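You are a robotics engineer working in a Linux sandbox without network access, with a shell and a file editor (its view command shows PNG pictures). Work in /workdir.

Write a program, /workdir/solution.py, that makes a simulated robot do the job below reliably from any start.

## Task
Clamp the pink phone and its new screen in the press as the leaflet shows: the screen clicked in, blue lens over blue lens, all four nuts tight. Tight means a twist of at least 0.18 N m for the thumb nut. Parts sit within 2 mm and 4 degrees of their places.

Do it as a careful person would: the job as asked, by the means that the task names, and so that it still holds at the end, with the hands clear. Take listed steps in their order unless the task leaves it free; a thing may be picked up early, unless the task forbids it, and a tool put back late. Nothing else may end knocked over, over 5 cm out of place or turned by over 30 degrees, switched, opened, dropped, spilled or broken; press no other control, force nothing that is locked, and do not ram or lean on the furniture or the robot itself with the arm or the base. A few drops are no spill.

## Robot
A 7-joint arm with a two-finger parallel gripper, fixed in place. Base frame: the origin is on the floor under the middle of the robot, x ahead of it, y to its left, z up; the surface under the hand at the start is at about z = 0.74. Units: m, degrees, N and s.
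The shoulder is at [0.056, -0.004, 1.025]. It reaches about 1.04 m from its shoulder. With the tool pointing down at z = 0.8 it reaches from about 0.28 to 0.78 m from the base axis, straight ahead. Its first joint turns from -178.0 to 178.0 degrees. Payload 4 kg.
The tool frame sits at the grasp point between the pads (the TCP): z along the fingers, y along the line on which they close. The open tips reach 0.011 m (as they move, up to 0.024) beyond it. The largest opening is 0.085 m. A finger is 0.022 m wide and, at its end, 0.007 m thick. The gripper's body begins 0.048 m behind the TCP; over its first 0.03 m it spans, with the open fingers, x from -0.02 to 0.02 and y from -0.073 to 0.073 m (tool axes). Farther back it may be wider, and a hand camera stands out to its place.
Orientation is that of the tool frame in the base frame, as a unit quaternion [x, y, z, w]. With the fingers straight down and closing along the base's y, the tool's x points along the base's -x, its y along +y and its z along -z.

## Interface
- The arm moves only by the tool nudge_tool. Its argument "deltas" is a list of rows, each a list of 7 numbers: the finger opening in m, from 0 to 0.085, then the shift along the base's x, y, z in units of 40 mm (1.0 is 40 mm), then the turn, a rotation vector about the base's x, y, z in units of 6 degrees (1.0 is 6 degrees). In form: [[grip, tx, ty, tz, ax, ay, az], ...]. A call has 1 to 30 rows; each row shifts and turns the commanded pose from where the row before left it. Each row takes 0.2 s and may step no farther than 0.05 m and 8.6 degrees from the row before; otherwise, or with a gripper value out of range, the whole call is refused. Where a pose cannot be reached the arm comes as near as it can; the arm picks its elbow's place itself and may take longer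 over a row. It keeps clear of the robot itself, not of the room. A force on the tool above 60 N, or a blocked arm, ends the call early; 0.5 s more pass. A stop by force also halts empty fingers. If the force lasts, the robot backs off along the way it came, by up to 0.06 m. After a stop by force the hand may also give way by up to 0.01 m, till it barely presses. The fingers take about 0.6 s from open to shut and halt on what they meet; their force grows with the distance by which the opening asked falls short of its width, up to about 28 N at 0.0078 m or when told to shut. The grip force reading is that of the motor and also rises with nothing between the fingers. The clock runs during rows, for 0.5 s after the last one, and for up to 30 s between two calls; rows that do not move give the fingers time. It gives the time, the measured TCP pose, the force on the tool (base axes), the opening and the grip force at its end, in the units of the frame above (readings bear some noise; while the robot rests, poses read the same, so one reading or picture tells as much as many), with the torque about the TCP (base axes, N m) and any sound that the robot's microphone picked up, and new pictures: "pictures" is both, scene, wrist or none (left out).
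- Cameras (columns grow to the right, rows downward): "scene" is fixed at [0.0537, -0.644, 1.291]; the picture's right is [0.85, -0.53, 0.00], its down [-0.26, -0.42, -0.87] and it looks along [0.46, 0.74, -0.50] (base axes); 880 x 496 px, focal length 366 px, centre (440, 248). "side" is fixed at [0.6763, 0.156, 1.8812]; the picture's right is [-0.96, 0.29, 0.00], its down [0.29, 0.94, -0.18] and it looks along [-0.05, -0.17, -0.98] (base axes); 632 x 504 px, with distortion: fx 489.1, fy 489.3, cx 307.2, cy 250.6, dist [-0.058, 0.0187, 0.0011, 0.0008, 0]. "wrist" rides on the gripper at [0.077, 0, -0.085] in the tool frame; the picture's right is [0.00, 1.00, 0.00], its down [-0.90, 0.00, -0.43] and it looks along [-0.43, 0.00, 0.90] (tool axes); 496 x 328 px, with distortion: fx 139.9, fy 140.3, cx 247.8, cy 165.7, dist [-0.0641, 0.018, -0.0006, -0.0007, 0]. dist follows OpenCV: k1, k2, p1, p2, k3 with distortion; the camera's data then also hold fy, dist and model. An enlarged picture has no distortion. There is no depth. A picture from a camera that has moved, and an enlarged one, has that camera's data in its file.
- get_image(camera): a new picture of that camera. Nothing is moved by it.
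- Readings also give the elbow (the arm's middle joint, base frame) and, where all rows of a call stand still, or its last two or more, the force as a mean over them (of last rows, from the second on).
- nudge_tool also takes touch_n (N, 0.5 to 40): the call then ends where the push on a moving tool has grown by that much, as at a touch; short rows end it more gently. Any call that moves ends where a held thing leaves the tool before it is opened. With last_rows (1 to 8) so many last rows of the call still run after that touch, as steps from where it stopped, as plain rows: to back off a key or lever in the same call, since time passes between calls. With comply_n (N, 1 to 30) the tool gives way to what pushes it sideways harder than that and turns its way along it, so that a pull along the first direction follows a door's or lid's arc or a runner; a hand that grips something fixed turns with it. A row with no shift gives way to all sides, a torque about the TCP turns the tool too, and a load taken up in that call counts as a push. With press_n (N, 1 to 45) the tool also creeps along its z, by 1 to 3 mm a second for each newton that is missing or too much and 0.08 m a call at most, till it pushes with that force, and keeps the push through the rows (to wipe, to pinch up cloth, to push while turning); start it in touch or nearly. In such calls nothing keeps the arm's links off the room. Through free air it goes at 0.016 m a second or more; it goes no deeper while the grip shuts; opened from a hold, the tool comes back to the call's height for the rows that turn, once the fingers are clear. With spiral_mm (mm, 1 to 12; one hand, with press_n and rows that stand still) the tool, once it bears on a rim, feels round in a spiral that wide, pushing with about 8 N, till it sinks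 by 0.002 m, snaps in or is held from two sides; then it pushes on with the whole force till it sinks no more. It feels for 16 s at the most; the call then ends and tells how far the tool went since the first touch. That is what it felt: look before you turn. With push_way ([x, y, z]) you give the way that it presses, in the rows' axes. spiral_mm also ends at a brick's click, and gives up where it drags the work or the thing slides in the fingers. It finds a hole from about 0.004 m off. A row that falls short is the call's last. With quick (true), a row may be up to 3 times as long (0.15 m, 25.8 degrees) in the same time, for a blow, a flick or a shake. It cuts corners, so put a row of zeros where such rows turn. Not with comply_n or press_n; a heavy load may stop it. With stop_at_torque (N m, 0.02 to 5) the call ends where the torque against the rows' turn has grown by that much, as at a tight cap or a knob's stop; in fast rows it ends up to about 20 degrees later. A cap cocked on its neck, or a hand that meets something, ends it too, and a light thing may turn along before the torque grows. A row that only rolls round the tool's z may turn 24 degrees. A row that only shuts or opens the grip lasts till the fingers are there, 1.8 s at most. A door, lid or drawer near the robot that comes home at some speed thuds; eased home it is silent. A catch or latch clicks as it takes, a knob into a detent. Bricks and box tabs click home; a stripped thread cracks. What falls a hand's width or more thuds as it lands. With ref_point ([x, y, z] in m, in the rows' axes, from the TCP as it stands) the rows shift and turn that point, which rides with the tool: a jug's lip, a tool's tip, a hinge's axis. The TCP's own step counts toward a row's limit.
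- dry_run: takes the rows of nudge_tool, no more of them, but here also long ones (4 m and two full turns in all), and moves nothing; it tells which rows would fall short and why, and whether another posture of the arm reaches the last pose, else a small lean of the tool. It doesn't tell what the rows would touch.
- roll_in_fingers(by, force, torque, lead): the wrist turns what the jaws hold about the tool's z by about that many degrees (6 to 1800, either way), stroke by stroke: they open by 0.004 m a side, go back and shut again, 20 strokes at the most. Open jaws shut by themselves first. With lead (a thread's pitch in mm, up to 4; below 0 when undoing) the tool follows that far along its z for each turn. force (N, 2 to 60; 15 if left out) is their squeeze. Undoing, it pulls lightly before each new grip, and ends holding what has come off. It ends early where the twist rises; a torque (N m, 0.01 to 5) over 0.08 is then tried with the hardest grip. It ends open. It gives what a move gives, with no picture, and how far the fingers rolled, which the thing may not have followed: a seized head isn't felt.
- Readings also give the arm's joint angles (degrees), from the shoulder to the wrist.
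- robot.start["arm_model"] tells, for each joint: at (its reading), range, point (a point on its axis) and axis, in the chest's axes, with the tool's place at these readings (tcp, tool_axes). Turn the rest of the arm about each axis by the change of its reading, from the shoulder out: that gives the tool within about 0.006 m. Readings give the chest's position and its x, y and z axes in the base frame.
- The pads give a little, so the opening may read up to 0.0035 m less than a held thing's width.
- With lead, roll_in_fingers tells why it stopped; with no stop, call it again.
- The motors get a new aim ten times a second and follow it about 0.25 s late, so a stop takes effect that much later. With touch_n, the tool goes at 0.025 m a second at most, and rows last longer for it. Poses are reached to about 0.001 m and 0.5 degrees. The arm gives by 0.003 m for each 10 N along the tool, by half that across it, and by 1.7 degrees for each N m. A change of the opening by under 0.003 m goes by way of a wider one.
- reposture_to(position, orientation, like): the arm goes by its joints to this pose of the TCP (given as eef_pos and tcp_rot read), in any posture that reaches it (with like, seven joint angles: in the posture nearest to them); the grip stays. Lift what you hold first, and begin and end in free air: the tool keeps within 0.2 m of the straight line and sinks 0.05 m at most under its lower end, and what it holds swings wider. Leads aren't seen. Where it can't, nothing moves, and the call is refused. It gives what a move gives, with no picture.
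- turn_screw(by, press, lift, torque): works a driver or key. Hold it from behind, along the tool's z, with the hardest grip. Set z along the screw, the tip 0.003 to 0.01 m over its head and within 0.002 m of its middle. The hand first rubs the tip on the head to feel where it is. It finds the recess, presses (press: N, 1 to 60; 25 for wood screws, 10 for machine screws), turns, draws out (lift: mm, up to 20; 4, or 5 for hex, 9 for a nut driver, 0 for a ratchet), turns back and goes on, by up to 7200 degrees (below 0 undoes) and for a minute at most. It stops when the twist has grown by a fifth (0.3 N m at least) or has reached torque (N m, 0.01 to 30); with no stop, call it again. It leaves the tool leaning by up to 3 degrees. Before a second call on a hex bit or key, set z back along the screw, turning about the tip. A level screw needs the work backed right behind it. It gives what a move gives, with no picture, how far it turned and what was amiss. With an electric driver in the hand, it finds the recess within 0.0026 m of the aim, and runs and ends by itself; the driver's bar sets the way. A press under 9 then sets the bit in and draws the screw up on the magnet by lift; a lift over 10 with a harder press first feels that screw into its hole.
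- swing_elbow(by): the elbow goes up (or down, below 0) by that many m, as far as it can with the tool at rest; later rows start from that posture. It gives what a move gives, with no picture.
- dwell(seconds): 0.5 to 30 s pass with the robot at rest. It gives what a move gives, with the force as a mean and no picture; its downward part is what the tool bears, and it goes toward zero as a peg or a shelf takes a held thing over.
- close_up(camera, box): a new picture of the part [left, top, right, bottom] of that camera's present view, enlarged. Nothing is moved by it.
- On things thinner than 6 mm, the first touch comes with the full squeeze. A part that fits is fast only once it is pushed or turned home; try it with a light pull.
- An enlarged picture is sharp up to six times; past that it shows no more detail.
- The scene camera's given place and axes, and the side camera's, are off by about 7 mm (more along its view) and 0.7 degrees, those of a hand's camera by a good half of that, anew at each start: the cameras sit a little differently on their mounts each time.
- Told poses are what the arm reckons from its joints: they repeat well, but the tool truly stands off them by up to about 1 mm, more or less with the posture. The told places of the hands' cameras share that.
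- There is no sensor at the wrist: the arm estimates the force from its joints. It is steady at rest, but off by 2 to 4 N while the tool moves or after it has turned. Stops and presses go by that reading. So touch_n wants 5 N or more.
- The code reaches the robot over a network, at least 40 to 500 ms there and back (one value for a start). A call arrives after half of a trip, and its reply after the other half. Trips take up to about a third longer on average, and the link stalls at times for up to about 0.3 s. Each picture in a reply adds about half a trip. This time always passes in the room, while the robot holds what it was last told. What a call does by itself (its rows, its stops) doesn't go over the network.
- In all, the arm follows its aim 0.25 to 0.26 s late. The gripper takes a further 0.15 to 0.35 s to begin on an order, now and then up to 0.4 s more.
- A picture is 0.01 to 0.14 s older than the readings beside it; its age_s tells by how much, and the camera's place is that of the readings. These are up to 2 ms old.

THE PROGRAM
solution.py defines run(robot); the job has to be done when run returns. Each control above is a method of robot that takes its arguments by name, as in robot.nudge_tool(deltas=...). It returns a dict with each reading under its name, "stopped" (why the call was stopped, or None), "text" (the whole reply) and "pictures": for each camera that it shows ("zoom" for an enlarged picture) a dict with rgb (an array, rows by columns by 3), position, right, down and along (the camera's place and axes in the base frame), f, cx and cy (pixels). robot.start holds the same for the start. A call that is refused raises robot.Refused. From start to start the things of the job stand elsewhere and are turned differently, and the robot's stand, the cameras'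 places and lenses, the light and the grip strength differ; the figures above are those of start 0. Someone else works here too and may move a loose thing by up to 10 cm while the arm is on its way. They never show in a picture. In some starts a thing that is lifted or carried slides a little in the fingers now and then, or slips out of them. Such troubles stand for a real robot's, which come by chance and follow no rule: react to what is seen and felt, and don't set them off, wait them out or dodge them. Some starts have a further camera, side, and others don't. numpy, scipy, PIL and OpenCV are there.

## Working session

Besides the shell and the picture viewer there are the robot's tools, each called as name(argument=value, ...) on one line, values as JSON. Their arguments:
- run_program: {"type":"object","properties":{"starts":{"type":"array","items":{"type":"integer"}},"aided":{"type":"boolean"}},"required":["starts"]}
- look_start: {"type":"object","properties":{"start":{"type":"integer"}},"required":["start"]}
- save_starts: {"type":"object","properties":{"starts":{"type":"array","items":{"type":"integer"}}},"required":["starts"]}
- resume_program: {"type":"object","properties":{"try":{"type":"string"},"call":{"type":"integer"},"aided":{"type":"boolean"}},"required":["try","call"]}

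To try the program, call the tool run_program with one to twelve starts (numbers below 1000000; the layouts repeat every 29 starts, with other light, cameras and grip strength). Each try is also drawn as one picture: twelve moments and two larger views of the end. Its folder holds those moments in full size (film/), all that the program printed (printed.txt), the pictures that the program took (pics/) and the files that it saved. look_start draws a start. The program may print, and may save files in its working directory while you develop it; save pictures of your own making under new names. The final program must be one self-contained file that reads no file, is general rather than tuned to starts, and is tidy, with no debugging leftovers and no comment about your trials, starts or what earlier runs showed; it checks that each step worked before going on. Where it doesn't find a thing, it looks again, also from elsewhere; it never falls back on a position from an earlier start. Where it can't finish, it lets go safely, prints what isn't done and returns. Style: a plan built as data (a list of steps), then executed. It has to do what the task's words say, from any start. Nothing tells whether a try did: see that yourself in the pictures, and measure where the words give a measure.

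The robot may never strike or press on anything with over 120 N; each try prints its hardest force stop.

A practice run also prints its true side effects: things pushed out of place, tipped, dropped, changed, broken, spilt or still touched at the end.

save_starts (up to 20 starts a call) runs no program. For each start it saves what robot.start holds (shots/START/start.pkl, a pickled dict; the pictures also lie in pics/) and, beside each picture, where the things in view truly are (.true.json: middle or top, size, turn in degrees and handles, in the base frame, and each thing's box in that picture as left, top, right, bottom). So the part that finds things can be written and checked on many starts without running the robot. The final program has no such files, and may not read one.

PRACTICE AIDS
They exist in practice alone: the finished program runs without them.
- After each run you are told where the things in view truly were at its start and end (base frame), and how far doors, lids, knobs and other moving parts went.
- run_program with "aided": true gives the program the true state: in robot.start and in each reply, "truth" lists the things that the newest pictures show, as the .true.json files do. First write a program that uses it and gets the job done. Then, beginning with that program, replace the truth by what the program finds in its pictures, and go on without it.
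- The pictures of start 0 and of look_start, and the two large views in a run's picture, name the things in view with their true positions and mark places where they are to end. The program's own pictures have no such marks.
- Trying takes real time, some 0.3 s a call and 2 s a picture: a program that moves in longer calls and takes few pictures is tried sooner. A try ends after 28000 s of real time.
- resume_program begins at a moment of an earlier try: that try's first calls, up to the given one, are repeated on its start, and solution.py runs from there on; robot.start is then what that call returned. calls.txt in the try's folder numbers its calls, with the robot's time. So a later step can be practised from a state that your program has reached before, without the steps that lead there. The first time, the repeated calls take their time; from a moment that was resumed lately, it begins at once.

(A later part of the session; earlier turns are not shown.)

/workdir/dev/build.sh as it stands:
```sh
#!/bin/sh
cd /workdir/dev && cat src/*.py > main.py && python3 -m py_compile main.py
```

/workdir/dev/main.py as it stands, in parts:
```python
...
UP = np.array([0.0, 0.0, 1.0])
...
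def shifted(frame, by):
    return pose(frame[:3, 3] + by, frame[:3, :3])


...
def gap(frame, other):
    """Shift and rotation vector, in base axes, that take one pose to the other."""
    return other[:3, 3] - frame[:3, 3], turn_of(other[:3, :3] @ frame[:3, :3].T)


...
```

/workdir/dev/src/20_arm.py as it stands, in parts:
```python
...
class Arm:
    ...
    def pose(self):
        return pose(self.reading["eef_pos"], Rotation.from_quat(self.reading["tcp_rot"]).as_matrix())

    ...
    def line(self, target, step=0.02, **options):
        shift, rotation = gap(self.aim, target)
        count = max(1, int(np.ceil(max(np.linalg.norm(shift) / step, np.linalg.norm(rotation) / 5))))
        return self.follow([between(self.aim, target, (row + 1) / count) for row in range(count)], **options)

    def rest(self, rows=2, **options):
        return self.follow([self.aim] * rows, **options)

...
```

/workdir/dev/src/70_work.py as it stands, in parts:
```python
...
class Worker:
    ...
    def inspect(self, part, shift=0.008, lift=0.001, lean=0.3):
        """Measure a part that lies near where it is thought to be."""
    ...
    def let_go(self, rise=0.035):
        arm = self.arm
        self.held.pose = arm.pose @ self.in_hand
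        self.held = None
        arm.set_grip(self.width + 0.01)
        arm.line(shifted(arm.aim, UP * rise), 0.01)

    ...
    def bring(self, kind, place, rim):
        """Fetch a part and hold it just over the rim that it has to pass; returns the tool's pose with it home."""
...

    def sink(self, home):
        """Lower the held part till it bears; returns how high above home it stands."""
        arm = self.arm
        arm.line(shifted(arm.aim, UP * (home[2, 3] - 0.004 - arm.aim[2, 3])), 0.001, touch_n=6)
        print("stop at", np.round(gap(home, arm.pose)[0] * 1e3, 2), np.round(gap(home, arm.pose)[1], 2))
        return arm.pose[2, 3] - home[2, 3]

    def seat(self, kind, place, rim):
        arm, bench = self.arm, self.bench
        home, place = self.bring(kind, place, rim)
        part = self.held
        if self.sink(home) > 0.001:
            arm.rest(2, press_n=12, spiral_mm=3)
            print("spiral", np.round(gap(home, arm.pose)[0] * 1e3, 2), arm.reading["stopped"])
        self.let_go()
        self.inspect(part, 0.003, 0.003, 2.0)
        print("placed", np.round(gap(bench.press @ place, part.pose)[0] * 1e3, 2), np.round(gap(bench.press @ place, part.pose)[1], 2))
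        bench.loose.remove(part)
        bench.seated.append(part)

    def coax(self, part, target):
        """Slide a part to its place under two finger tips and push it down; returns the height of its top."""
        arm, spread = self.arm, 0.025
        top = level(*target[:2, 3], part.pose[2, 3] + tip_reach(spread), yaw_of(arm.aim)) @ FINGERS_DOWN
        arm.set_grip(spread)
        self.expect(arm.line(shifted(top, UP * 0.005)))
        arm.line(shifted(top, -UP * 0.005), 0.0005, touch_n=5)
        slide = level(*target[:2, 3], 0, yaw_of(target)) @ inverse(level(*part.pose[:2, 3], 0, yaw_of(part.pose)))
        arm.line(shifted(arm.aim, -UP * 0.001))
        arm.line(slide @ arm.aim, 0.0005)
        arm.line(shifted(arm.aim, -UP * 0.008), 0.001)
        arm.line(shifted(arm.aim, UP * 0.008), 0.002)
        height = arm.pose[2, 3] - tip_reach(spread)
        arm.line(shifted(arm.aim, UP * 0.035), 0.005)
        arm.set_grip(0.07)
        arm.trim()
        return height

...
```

```bash
cd /workdir; sed -n '/== 3/,/^134 /p' runs/017_start0/trace.txt | cut -c1-230 | tail -24; cat dev/show.py
```

```text
115 nudge_tool {'deltas': 4, 'touch_n': 10} t=195.6 p=[0.4783, 0.1453, 0.7706] F=[0.6, -1.9, -0.5] w=0.0732 j=[5, 43, -22, 106, 26, 36, 64]  
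116 nudge_tool {'deltas': 1, 'touch_n': 10} t=196.4 p=[0.4782, 0.1453, 0.7706] F=[-0.4, 1.0, 0.0] w=0.0732 j=[5, 43, -22, 106, 26, 36, 64]  {'mean force': [-0.29, 0.53, -0.48]}
117 nudge_tool {'deltas': 3} t=198.5 p=[0.4783, 0.1453, 0.7707] F=[3.1, -0.2, -1.2] w=0.0591 j=[5, 43, -22, 106, 25, 36, 65]  {'mean force': [1.59, -0.23, -0.12]}
118 nudge_tool {'deltas': 4} t=199.9 p=[0.4784, 0.1453, 0.8005] F=[0.5, 1.5, -3.4] w=0.0591 j=[3, 40, -24, 105, 24, 40, 66]  
119 nudge_tool {'deltas': 3} t=201.2 p=[0.4781, 0.1454, 0.8549] F=[0.3, -0.3, -2.8] w=0.0591 j=[1, 34, -27, 102, 20, 48, 69]  
120 nudge_tool {'deltas': 27} t=207.2 p=[0.6403, -0.0295, 0.8552] F=[1.7, 1.2, 0.6] w=0.0591 j=[10, 48, 25, 73, -20, 64, -72]  
121 nudge_tool {'deltas': 1} t=208.0 p=[0.6408, -0.0295, 0.8464] F=[-0.6, 0.4, -1.0] w=0.0591 j=[9, 48, 25, 73, -21, 62, -72]  
122 nudge_tool {'deltas': 1} t=208.8 p=[0.6407, -0.0294, 0.8467] F=[-0.1, 0.5, -1.3] w=0.0591 j=[9, 48, 25, 73, -21, 62, -72]  {'mean force': [-0.29, 0.71, -1.23]}
123 nudge_tool {'deltas': 1} t=209.7 p=[0.6407, -0.0294, 0.8467] F=[-0.8, 1.6, -1.7] w=0.0591 j=[9, 48, 25, 73, -21, 62, -72]  
124 close_up {'camera': 'wrist', 'box': [88, 45, 409, 257]}
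   measure#15 look_in_hand silicone bed fit=0.99 looks=1.00 d=[-0.3 -0.  -0. ] r=[-0.01  0.16  0.08]
   measure#16 look_in_hand press fit=0.99 looks=1.00 d=[ 0.2 -0.3  0. ] r=[-0.   -0.    0.04]
125 nudge_tool {'deltas': 5} t=211.6 p=[0.6407, -0.0312, 0.8032] F=[-0.7, 0.7, -0.7] w=0.0591 j=[9, 52, 24, 76, -22, 57, -71]  
126 close_up {'camera': 'wrist', 'box': [73, 26, 423, 258]}
   measure#17 look_in_hand silicone bed fit=0.61 looks=1.00 d=[-0.   0.4  0.5] r=[0.03 0.25 0.16]
   measure#18 look_in_hand press fit=0.98 looks=1.00 d=[0.1 0.  0.1] r=[ 0.   -0.    0.01]
127 nudge_tool {'deltas': 1, 'touch_n': 10} t=212.8 p=[0.6402, -0.0309, 0.7992] F=[2.9, 1.3, -0.6] w=0.0591 j=[9, 52, 24, 76, -22, 56, -71]  
128 nudge_tool {'deltas': 1} t=213.6 p=[0.6412, -0.0297, 0.7994] F=[1.7, -1.3, 0.4] w=0.0591 j=[9, 52, 24, 76, -22, 56, -72]  
129 nudge_tool {'deltas': 1} t=214.4 p=[0.6407, -0.0306, 0.8] F=[3.9, -1.2, -1.2] w=0.0591 j=[10, 52, 24, 76, -22, 57, -72]  
130 nudge_tool {'deltas': 1} t=215.2 p=[0.6406, -0.0297, 0.7986] F=[1.3, 0.4, 1.8] w=0.0591 j=[9, 52, 24, 76, -22, 57, -72]  
131 nudge_tool {'deltas': 1} t=216.0 p=[0.6407, -0.0301, 0.7995] F=[1.5, -0.1, 0.2] w=0.0591 j=[9, 52, 24, 76, -22, 57, -72]  
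132 nudge_tool {'deltas': 30, 'touch_n': 6} t=218.4 p=[0.6406, -0.0301, 0.7957] F=[-0.6, -1.1, -1.6] w=0.0591 j=[9, 52, 23, 76, -22, 56, -71] stopped in row 9: the force on the tool changed by as much a 
133 nudge_tool {'deltas': 2, 'press_n': 12, 'spiral_mm': 3} t=236.8 p=[0.6396, -0.0291, 0.7734] F=[7.8, -1.0, 5.8] w=0.0591 j=[9, 54, 23, 77, -22, 53, -70]  {'mean force': [0.46, -0.84, 6.02], 'the tool went since the first touch'
134 nudge_tool {'deltas': 3} t=238.7 p=[0.6396, -0.0291, 0.7734] F=[-0.1, -0.8, -0.5] w=0.0691 j=[9, 54, 23, 77, -22, 53, -70]  {'mean force': [-0.35, -1.31, -0.92]}
"""show.py OUT SCALE NCOLS file.pkl[:x0,y0,x1,y1] ... : fitted outlines over the pictures"""
import sys,pickle
from harness import *
from PIL import Image
def load(f):
    m=pickle.load(open(f,'rb'))
    for v in m['views']: v.rgb=v.rgb.astype(np.float32)
    m['K']=KINDS[m['kind']]; m['B']=load_bench(m['bench']); return m
def draw(v,items,sc,box=None,gain=1.0):
    h,w=v.rgb.shape[:2]; x0,y0,x1,y1=box or (0,0,w,h)
    im=cv2.resize(np.clip(v.rgb[y0:y1,x0:x1]*gain,0,255).astype(np.uint8),None,fx=sc,fy=sc,interpolation=cv2.INTER_CUBIC)
    for pts,col in items:
        for p in (v.project(pts)-(x0,y0)+0.5)*sc-0.5: cv2.circle(im,tuple(int(c) for c in np.rint(p*4)),4,col,-1,cv2.LINE_AA,2)
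    return im
def sheet(ims,nc,out):
    H=max(i.shape[0] for i in ims); W=max(i.shape[1] for i in ims); M=np.zeros((H*((len(ims)-1)//nc+1),W*nc,3),np.uint8)
    for i,im in enumerate(ims): M[i//nc*H:i//nc*H+im.shape[0],i%nc*W:i%nc*W+im.shape[1]]=im
    Image.fromarray(M).save(out)
if __name__=='__main__':
    out,sc,nc=sys.argv[1],float(sys.argv[2]),int(sys.argv[3]); ims=[]
    for a in sys.argv[4:]:
        f,_,b=a.partition(':'); m=load(f); K=m['K']; v=m['views'][0]
        ims.append(draw(v,[(carry(m['pose'],K.points[K.role!='foot']),(0,255,0))],sc,tuple(map(int,b.split(','))) if b else None,min(2.5,max(1,100/v.rgb.mean()))))
    sheet(ims,nc,out)
```

```bash
cd /workdir; sed -n '/^133 /,/^138 /p' runs/017_start0/trace.txt | cut -c1-420; cd dev; python3 show.py /tmp/m.png 0.8 2 ../runs/017_start0/m01{7,9}.pkl
```

```text
133 nudge_tool {'deltas': 2, 'press_n': 12, 'spiral_mm': 3} t=236.8 p=[0.6396, -0.0291, 0.7734] F=[7.8, -1.0, 5.8] w=0.0591 j=[9, 54, 23, 77, -22, 53, -70]  {'mean force': [0.46, -0.84, 6.02], 'the tool went since the first touch': [-0.0012, 0.0015, 0.0]}
134 nudge_tool {'deltas': 3} t=238.7 p=[0.6396, -0.0291, 0.7734] F=[-0.1, -0.8, -0.5] w=0.0691 j=[9, 54, 23, 77, -22, 53, -70]  {'mean force': [-0.35, -1.31, -0.92]}
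135 nudge_tool {'deltas': 4} t=240.1 p=[0.6347, -0.0279, 0.8028] F=[0.2, -0.4, -2.1] w=0.0691 j=[10, 51, 23, 77, -21, 56, -69]  
136 close_up {'camera': 'wrist', 'box': [134, 91, 353, 236]}
   measure#19 inspect silicone bed fit=0.30 looks=1.00 d=[ 0.1  0.7 -0.1] r=[ 0.27  0.83 -0.55]
137 nudge_tool {'deltas': 2} t=245.6 p=[0.634, -0.0275, 0.8268] F=[1.7, 0.8, -1.9] w=0.0392 j=[10, 49, 24, 77, -20, 58, -70]  
138 nudge_tool {'deltas': 10} t=248.2 p=[0.4428, -0.1764, 0.8269] F=[-0.7, -0.2, -1.6] w=0.0392 j=[-21, 32, 6, 110, -5, 38, 5]  
```

View /tmp/m.png

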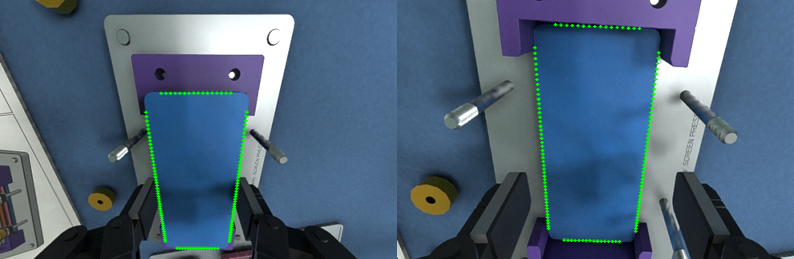

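```bash
cd /workdir/dev; python3 - <<'EOF'
import re
s=open('src/70_work.py').read()
old=s[s.index("    def sink(self, home):"):s.index("    def coax(")]
new='''    def sink(self, home):
        """Lower the held part till it bears, going on after a graze; returns how high above home it stands."""
        arm = self.arm
        for _ in range(8):
            before = arm.pose[2, 3]
            arm.line(shifted(arm.aim, UP * (home[2, 3] - 0.004 - arm.aim[2, 3])), 0.001, touch_n=6)
            height = arm.pose[2, 3] - home[2, 3]
            print("stop at", np.round(gap(home, arm.pose)[0] * 1e3, 2), np.round(gap(home, arm.pose)[1], 2))
            if height < 0.001 or before - arm.pose[2, 3] < 0.001:
                break
        return height

    def seat(self, kind, place, rim):
        arm, bench = self.arm, self.bench
        home, place = self.bring(kind, place, rim)
        part = self.held
        if self.sink(home) > 0.001:
            arm.rest(2, press_n=12, spiral_mm=3)
            print("spiral", np.round(gap(home, arm.pose)[0] * 1e3, 2), arm.reading["stopped"])
        self.let_go()
        arm.aim = arm.pose
        try:
            self.inspect(part, 0.003, 0.003, 2.0)
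        except Trouble as trouble:
            print(trouble)
        print("placed", np.round(gap(bench.press @ place, part.pose)[0] * 1e3, 2), np.round(gap(bench.press @ place, part.pose)[1], 2))
        bench.loose.remove(part)
        bench.seated.append(part)

'''
s=s.replace(old,new)
open('src/70_work.py','w').write(s)
EOF
./build.sh
```

```text
(no output)
```

run_program(starts=[0])

```text
start 0: the program ran to its end; ended at 415 s after 134 calls; force stops 0; side effects: none; picture: runs/018_start0/film.png
truly, at the start (base frame, m): end stop middle [0.837, -0.378, 0.752], turned -176.0 degrees; end stop middle [0.651, 0.385, 0.752], turned 97.0 degrees; silicone bed middle [0.478, 0.146, 0.754], turned -74.0 degrees; pink phone body middle [0.563, 0.17, 0.755], turned -74.0 degrees; pressing pad middle [0.539, -0.301, 0.754], turned -88.0 degrees; pressure plate middle [0.627, -0.297, 0.755], turned -88.0 degrees; cross bar middle [0.693, -0.295, 0.756], turned -88.0 degrees; cross bar middle [0.741, -0.293, 0.756], turned -88.0 degrees; white phone screen middle [0.647, 0.195, 0.752], turned -74.0 degrees; thumb nut middle [0.748, 0.015, 0.747], turned 57.0 degrees; thumb nut middle [0.451, -0.18, 0.747], turned -130.0 degrees; thumb nut middle [0.76, 0.088, 0.747], turned 87.0 degrees; thumb nut middle [0.732, -0.159, 0.747], turned -105.0 degrees; phone parts board middle [0.563, 0.17, 0.745], turned -74.0 degrees
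truly, at the end (base frame, m): end stop middle [0.648, -0.03, 0.766], turned 151.0 degrees; end stop middle [0.64, -0.101, 0.766], turned -90.0 degrees; silicone bed middle [0.478, 0.146, 0.754], turned -74.0 degrees; pink phone body middle [0.563, 0.17, 0.755], turned -74.0 degrees; pressing pad middle [0.539, -0.301, 0.754], turned -88.0 degrees; pressure plate middle [0.627, -0.297, 0.755], turned -88.0 degrees; cross bar middle [0.693, -0.295, 0.756], turned -88.0 degrees; cross bar middle [0.741, -0.293, 0.756], turned -88.0 degrees; white phone screen middle [0.647, 0.195, 0.752], turned -74.0 degrees; thumb nut middle [0.748, 0.015, 0.747], turned 57.0 degrees; thumb nut middle [0.593, -0.066, 0.8], turned -112.0 degrees; thumb nut middle [0.76, 0.088, 0.747], turned 87.0 degrees; thumb nut middle [0.732, -0.159, 0.747], turned -105.0 degrees; press parts board middle [0.627, -0.297, 0.745], turned -88.0 degrees; phone parts board middle [0.563, 0.17, 0.745], turned -74.0 degrees; screen press leaflet middle [0.889, -0.03, 0.873], turned -90.0 degrees
e; state_1 at call 38
stop at [-0.2   0.4  -0.12] [-0.17 -0.    0.07]
placed [ 0.17  0.18 -0.17] [0.35 0.14 0.28]
== 1 set the first end stop done; state_2 at call 69
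Traceback (most recent call last):
  File "/workdir/dev/main.py", line 1102, in bring
    self.travel(shifted(bench.press @ place @ inverse(self.in_hand), UP * over))
    ~~~~~~~~~~~^^^^^^^^^^^^^^^^^^^^^^^^^^^^^^^^^^^^^^^^^^^^^^^^^^^^^^^^^^^^^^^^^
  File "/workdir/dev/main.py", line 960, in travel
    self.expect(arm.line(ups[0]) or arm.follow(path) or arm.line(target) or arm.rest(1))
    ~~~~~~~~~~~^^^^^^^^^^^^^^^^^^^^^^^^^^^^^^^^^^^^^^^^^^^^^^^^^^^^^^^^^^^^^^^^^^^^^^^^^
  File "/workdir/dev/main.py", line 965, in expect
    raise Trouble(f"the arm stopped: {stopped}")
main.Trouble: the arm stopped: stopped in row 1: the held thing left the tool; the commanded pose is now the measured one
cpu 4.244620879999999 in hand [ 1.1  0.3 12.4]
over at call 120
stop at [ 0.26 -0.9   6.52] [ 0.16 -0.28  0.01]
stop at [ 0.26 -0.9   6.52] [ 0.16 -0.28  0.01]
0.0065226277406954525 ["stopped in row 5: the force on the tool changed by as much as was asked; the commanded pose now lies on the row's line, as far along as the tool got"]
[ 1.1 -1.2  5.5] ['the tool went since the first touch: [0.0008, -0.0002, -0.001]'] [-1.3, 3.3, 7.1]
call 125
126 [ 1.1 -1.2  3.5] [  -1.9    3.1 -177.1] 273.4 0.0373 -139.9 [0.36, -0.68, -0.32] ['fingers rolled: 720.0', 'strokes: 5']
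128 [ 1.8 -1.6  0.2] [  1.   -2.8 152.8] 334.7 0.0373 -166.2 [0.02, -0.43, -0.37] ['fingers rolled: 750.0', 'strokes: 5']
130 [ 0.7 -2.1 -1.8] [   1.7    2.2 -104.5] 401.1 0.0367 -77.1 [0.11, -0.24, -0.22] ['fingers rolled: 656.0', 'strokes: 6', 'stopped: the twist at the wrist rose to the torque asked for']
132 [ 0.5 -1.8 -1.8] [   1.6    2.9 -134.6] 414.4 0.0381 -102.3 [0.06, -0.51, -0.35] ['fingers rolled: 12.0', 'strokes: 2', 'stopped: the twist at the wrist rose to the torque asked for']
{'stopped': 'the twist at the wrist rose to the torque asked for', 'time_s': 414.4, 'eef_pos': [0.5923, -0.067, 0.8183], 'tcp_rot': [-0.388, 0.921, 0.017, 0.014], 'contact_force': [-3.1, -0.6, 0.8], 'mean force': [-2.5, -1.33, -0.05], 'torque': [0.06, -0.51, -0.35], 'grip_width': 0.0381, 'gripper_force': 0.1, 'joint angles': [9.3, 46.7, 31.5, 86.3, -30.7, 55.6, -102.3], 'elbow': [0.366, 0.044, 1.311], 'chest position': [-0.0, -0.0, 1.0248], 'chest axes': [[1.0, 0.0, 0.0], [0.0, 1.0, 0.0], [0.0, 0.0, 1.0]], 'fingers rolled': 12.0, 'strokes': 2, 'pictures': {}}
```

```bash
cd /workdir; sed -n '/^88 /,/^104 /p' runs/018_start0/trace.txt | cut -c1-260; echo; sed -n '/^112 /,/^124 /p' runs/018_start0/trace.txt | cut -c1-200; ls runs/018_start0/pics | grep png | tail -14 | tr '\n' ' '
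```

```text
88 nudge_tool {'deltas': 18} t=159.7 p=[0.5204, -0.4443, 0.8201] F=[-0.4, -0.4, -1.7] w=0.0335 j=[-52, 58, -20, 57, 18, 67, 129]  
89 nudge_tool {'deltas': 1} t=160.5 p=[0.5198, -0.4443, 0.8189] F=[0.7, 0.7, -1.6] w=0.0335 j=[-52, 58, -20, 57, 18, 67, 129]  
90 nudge_tool {'deltas': 1} t=161.3 p=[0.5199, -0.4443, 0.819] F=[0.2, 1.1, -1.4] w=0.0335 j=[-52, 58, -20, 57, 18, 67, 129]  {'mean force': [0.16, 0.95, -1.27]}
91 close_up {'camera': 'wrist', 'box': [183, 121, 325, 214]}
   measure#8 inspect end stop fit=0.98 looks=1.00 d=[ 0.1  1.2 -0.8] r=[-0.06  0.01 -0.66]
92 nudge_tool {'deltas': 1} t=162.6 p=[0.5211, -0.4452, 0.8013] F=[0.1, -0.9, 0.2] w=0.0335 j=[-52, 60, -19, 57, 18, 66, 128]  
93 nudge_tool {'deltas': 9, 'touch_n': 10} t=165.0 p=[0.5211, -0.4453, 0.7681] F=[-2.2, 2.6, 0.5] w=0.0335 j=[-52, 62, -19, 58, 19, 63, 128]  
94 nudge_tool {'deltas': 1, 'touch_n': 10} t=165.9 p=[0.5213, -0.4453, 0.7686] F=[0.5, 1.2, -0.7] w=0.0335 j=[-52, 62, -19, 58, 19, 63, 128]  {'mean force': [0.12, 0.55, -0.1]}
95 nudge_tool {'deltas': 3} t=167.5 p=[0.5214, -0.4452, 0.7686] F=[-0.4, 0.9, 0.5] w=0.02 j=[-52, 62, -19, 58, 19, 63, 128]  {'mean force': [0.17, 0.97, -0.11]}
96 nudge_tool {'deltas': 4} t=168.9 p=[0.5213, -0.4445, 0.7987] F=[1.8, -1.3, -4.0] w=0.02 j=[-52, 60, -19, 57, 18, 66, 128]  
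97 nudge_tool {'deltas': 2} t=169.9 p=[0.521, -0.4449, 0.8199] F=[-1.0, 0.8, -2.7] w=0.02 j=[-52, 59, -20, 56, 18, 68, 128]  
98 nudge_tool {'deltas': 15} t=173.5 p=[0.6397, 0.0492, 0.856] F=[3.2, -0.3, -1.1] w=0.0108 j=[7, 46, 4, 72, -4, 62, -2]  
99 nudge_tool {'deltas': 1} t=174.3 p=[0.6397, 0.0489, 0.8562] F=[2.6, -0.4, -2.3] w=0.0108 j=[7, 46, 4, 72, -4, 61, -2] stopped in row 1: the held thing left the tool; the commande {'mean force': [2.92, -0.47, -2.07]}
100 nudge_tool {'deltas': 1} t=179.2 p=[0.6396, 0.0489, 0.856] F=[1.7, 0.0, 0.4] w=0.0397 j=[7, 46, 4, 72, -4, 61, -2]  {'mean force': [1.65, 0.39, -0.32]}
101 nudge_tool {'deltas': 10} t=181.8 p=[0.4486, -0.1784, 0.8547] F=[1.4, 0.9, -0.2] w=0.0397 j=[-20, 30, 7, 106, -5, 44, 17]  
102 nudge_tool {'deltas': 3} t=183.0 p=[0.449, -0.1784, 0.8058] F=[0.6, 0.6, -0.3] w=0.0397 j=[-21, 35, 6, 109, -6, 36, 18]  
103 nudge_tool {'deltas': 1} t=183.8 p=[0.4492, -0.1785, 0.8063] F=[1.4, 2.4, 0.1] w=0.0397 j=[-21, 35, 6, 109, -6, 36, 18]  {'mean force': [1.31, 1.77, -0.05]}
104 close_up {'camera': 'wrist', 'box': [206, 145, 288, 199]}

112 nudge_tool {'deltas': 1} t=195.6 p=[0.5916, -0.0656, 0.8514] F=[-2.1, -2.2, 1.8] w=0.024 j=[-5, 41, 4, 83, -3, 56, 10]  {'mean force': [-2.19, -2.07, 1.81]}
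113 nudge_tool {'deltas': 1} t=196.4 p=[0.5916, -0.0656, 0.8513] F=[-2.2, -1.7, 1.4] w=0.024 j=[-5, 42, 4, 83, -3, 56, 10]  {'mean force': [-2.22, -1.83, 1.12]}
114 nudge_tool {'deltas': 1} t=197.2 p=[0.5928, -0.0659, 0.8521] F=[1.0, 1.0, -4.3] w=0.024 j=[-5, 41, 4, 83, -3, 56, 10]  
115 close_up {'camera': 'wrist', 'box': [88, 52, 338, 218]}
   measure#10 look_in_hand thumb nut fit=0.98 looks=1.00 d=[ 0.8 -0.1 -0.2] r=[-0.02  0.01 -0.05]
   measure#11 look_in_hand press fit=1.00 looks=1.00 d=[-0.1 -0.1  0.1] r=[-0.    0.01 -0.03]
116 nudge_tool {'deltas': 2} t=198.7 p=[0.5924, -0.0653, 0.8372] F=[0.1, 1.9, 0.4] w=0.024 j=[-5, 42, 4, 84, -3, 53, 10]  
117 close_up {'camera': 'wrist', 'box': [81, 47, 338, 217]}
   measure#12 look_in_hand thumb nut fit=0.98 looks=1.00 d=[0.9 0.3 0.3] r=[-0.02  0.01 -0.05]
   measure#13 look_in_hand press fit=1.00 looks=1.00 d=[-0. -0. -0.] r=[-0.    0.01  0.03]
118 nudge_tool {'deltas': 1, 'touch_n': 10} t=199.9 p=[0.5918, -0.0647, 0.8338] F=[0.6, 2.1, -2.9] w=0.024 j=[-5, 43, 4, 85, -4, 53, 10]  
119 nudge_tool {'deltas': 1} t=200.7 p=[0.5917, -0.0651, 0.8342] F=[0.1, 0.0, -0.9] w=0.024 j=[-5, 43, 4, 85, -4, 53, 10]  
120 close_up {'camera': 'scene', 'box': [480, 246, 530, 275]}
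121 nudge_tool {'deltas': 18, 'touch_n': 6} t=204.1 p=[0.5921, -0.0661, 0.8266] F=[2.0, 0.1, -0.6] w=0.024 j=[-6, 43, 3, 85, -4, 52, 11] stopped in row 13: the force on the tool changed by as much  
122 nudge_tool {'deltas': 11, 'touch_n': 6} t=205.8 p=[0.5921, -0.0661, 0.8266] F=[-2.1, -1.7, 1.0] w=0.024 j=[-6, 43, 3, 85, -4, 52, 11] stopped in row 5: the force on the tool changed by as much a 
123 close_up {'camera': 'scene', 'box': [480, 246, 530, 275]}
124 nudge_tool {'deltas': 2, 'press_n': 10, 'spiral_mm': 3} t=223.2 p=[0.5929, -0.0664, 0.8256] F=[-1.3, 3.3, 7.1] w=0.024 j=[-6, 44, 2, 83, -3, 54, 13]  {'mean force': [-2.62, 1.29, 7.46], 'the tool 
084_zoom.png 090_zoom.png 110_zoom.png 125_zoom.png 137_zoom.png 139_zoom.png 143_zoom.png 146_zoom.png 149_zoom.png 152_zoom.png 155_zoom.png 158_zoom.png 160_zoom.png 161_zoom.png 
```

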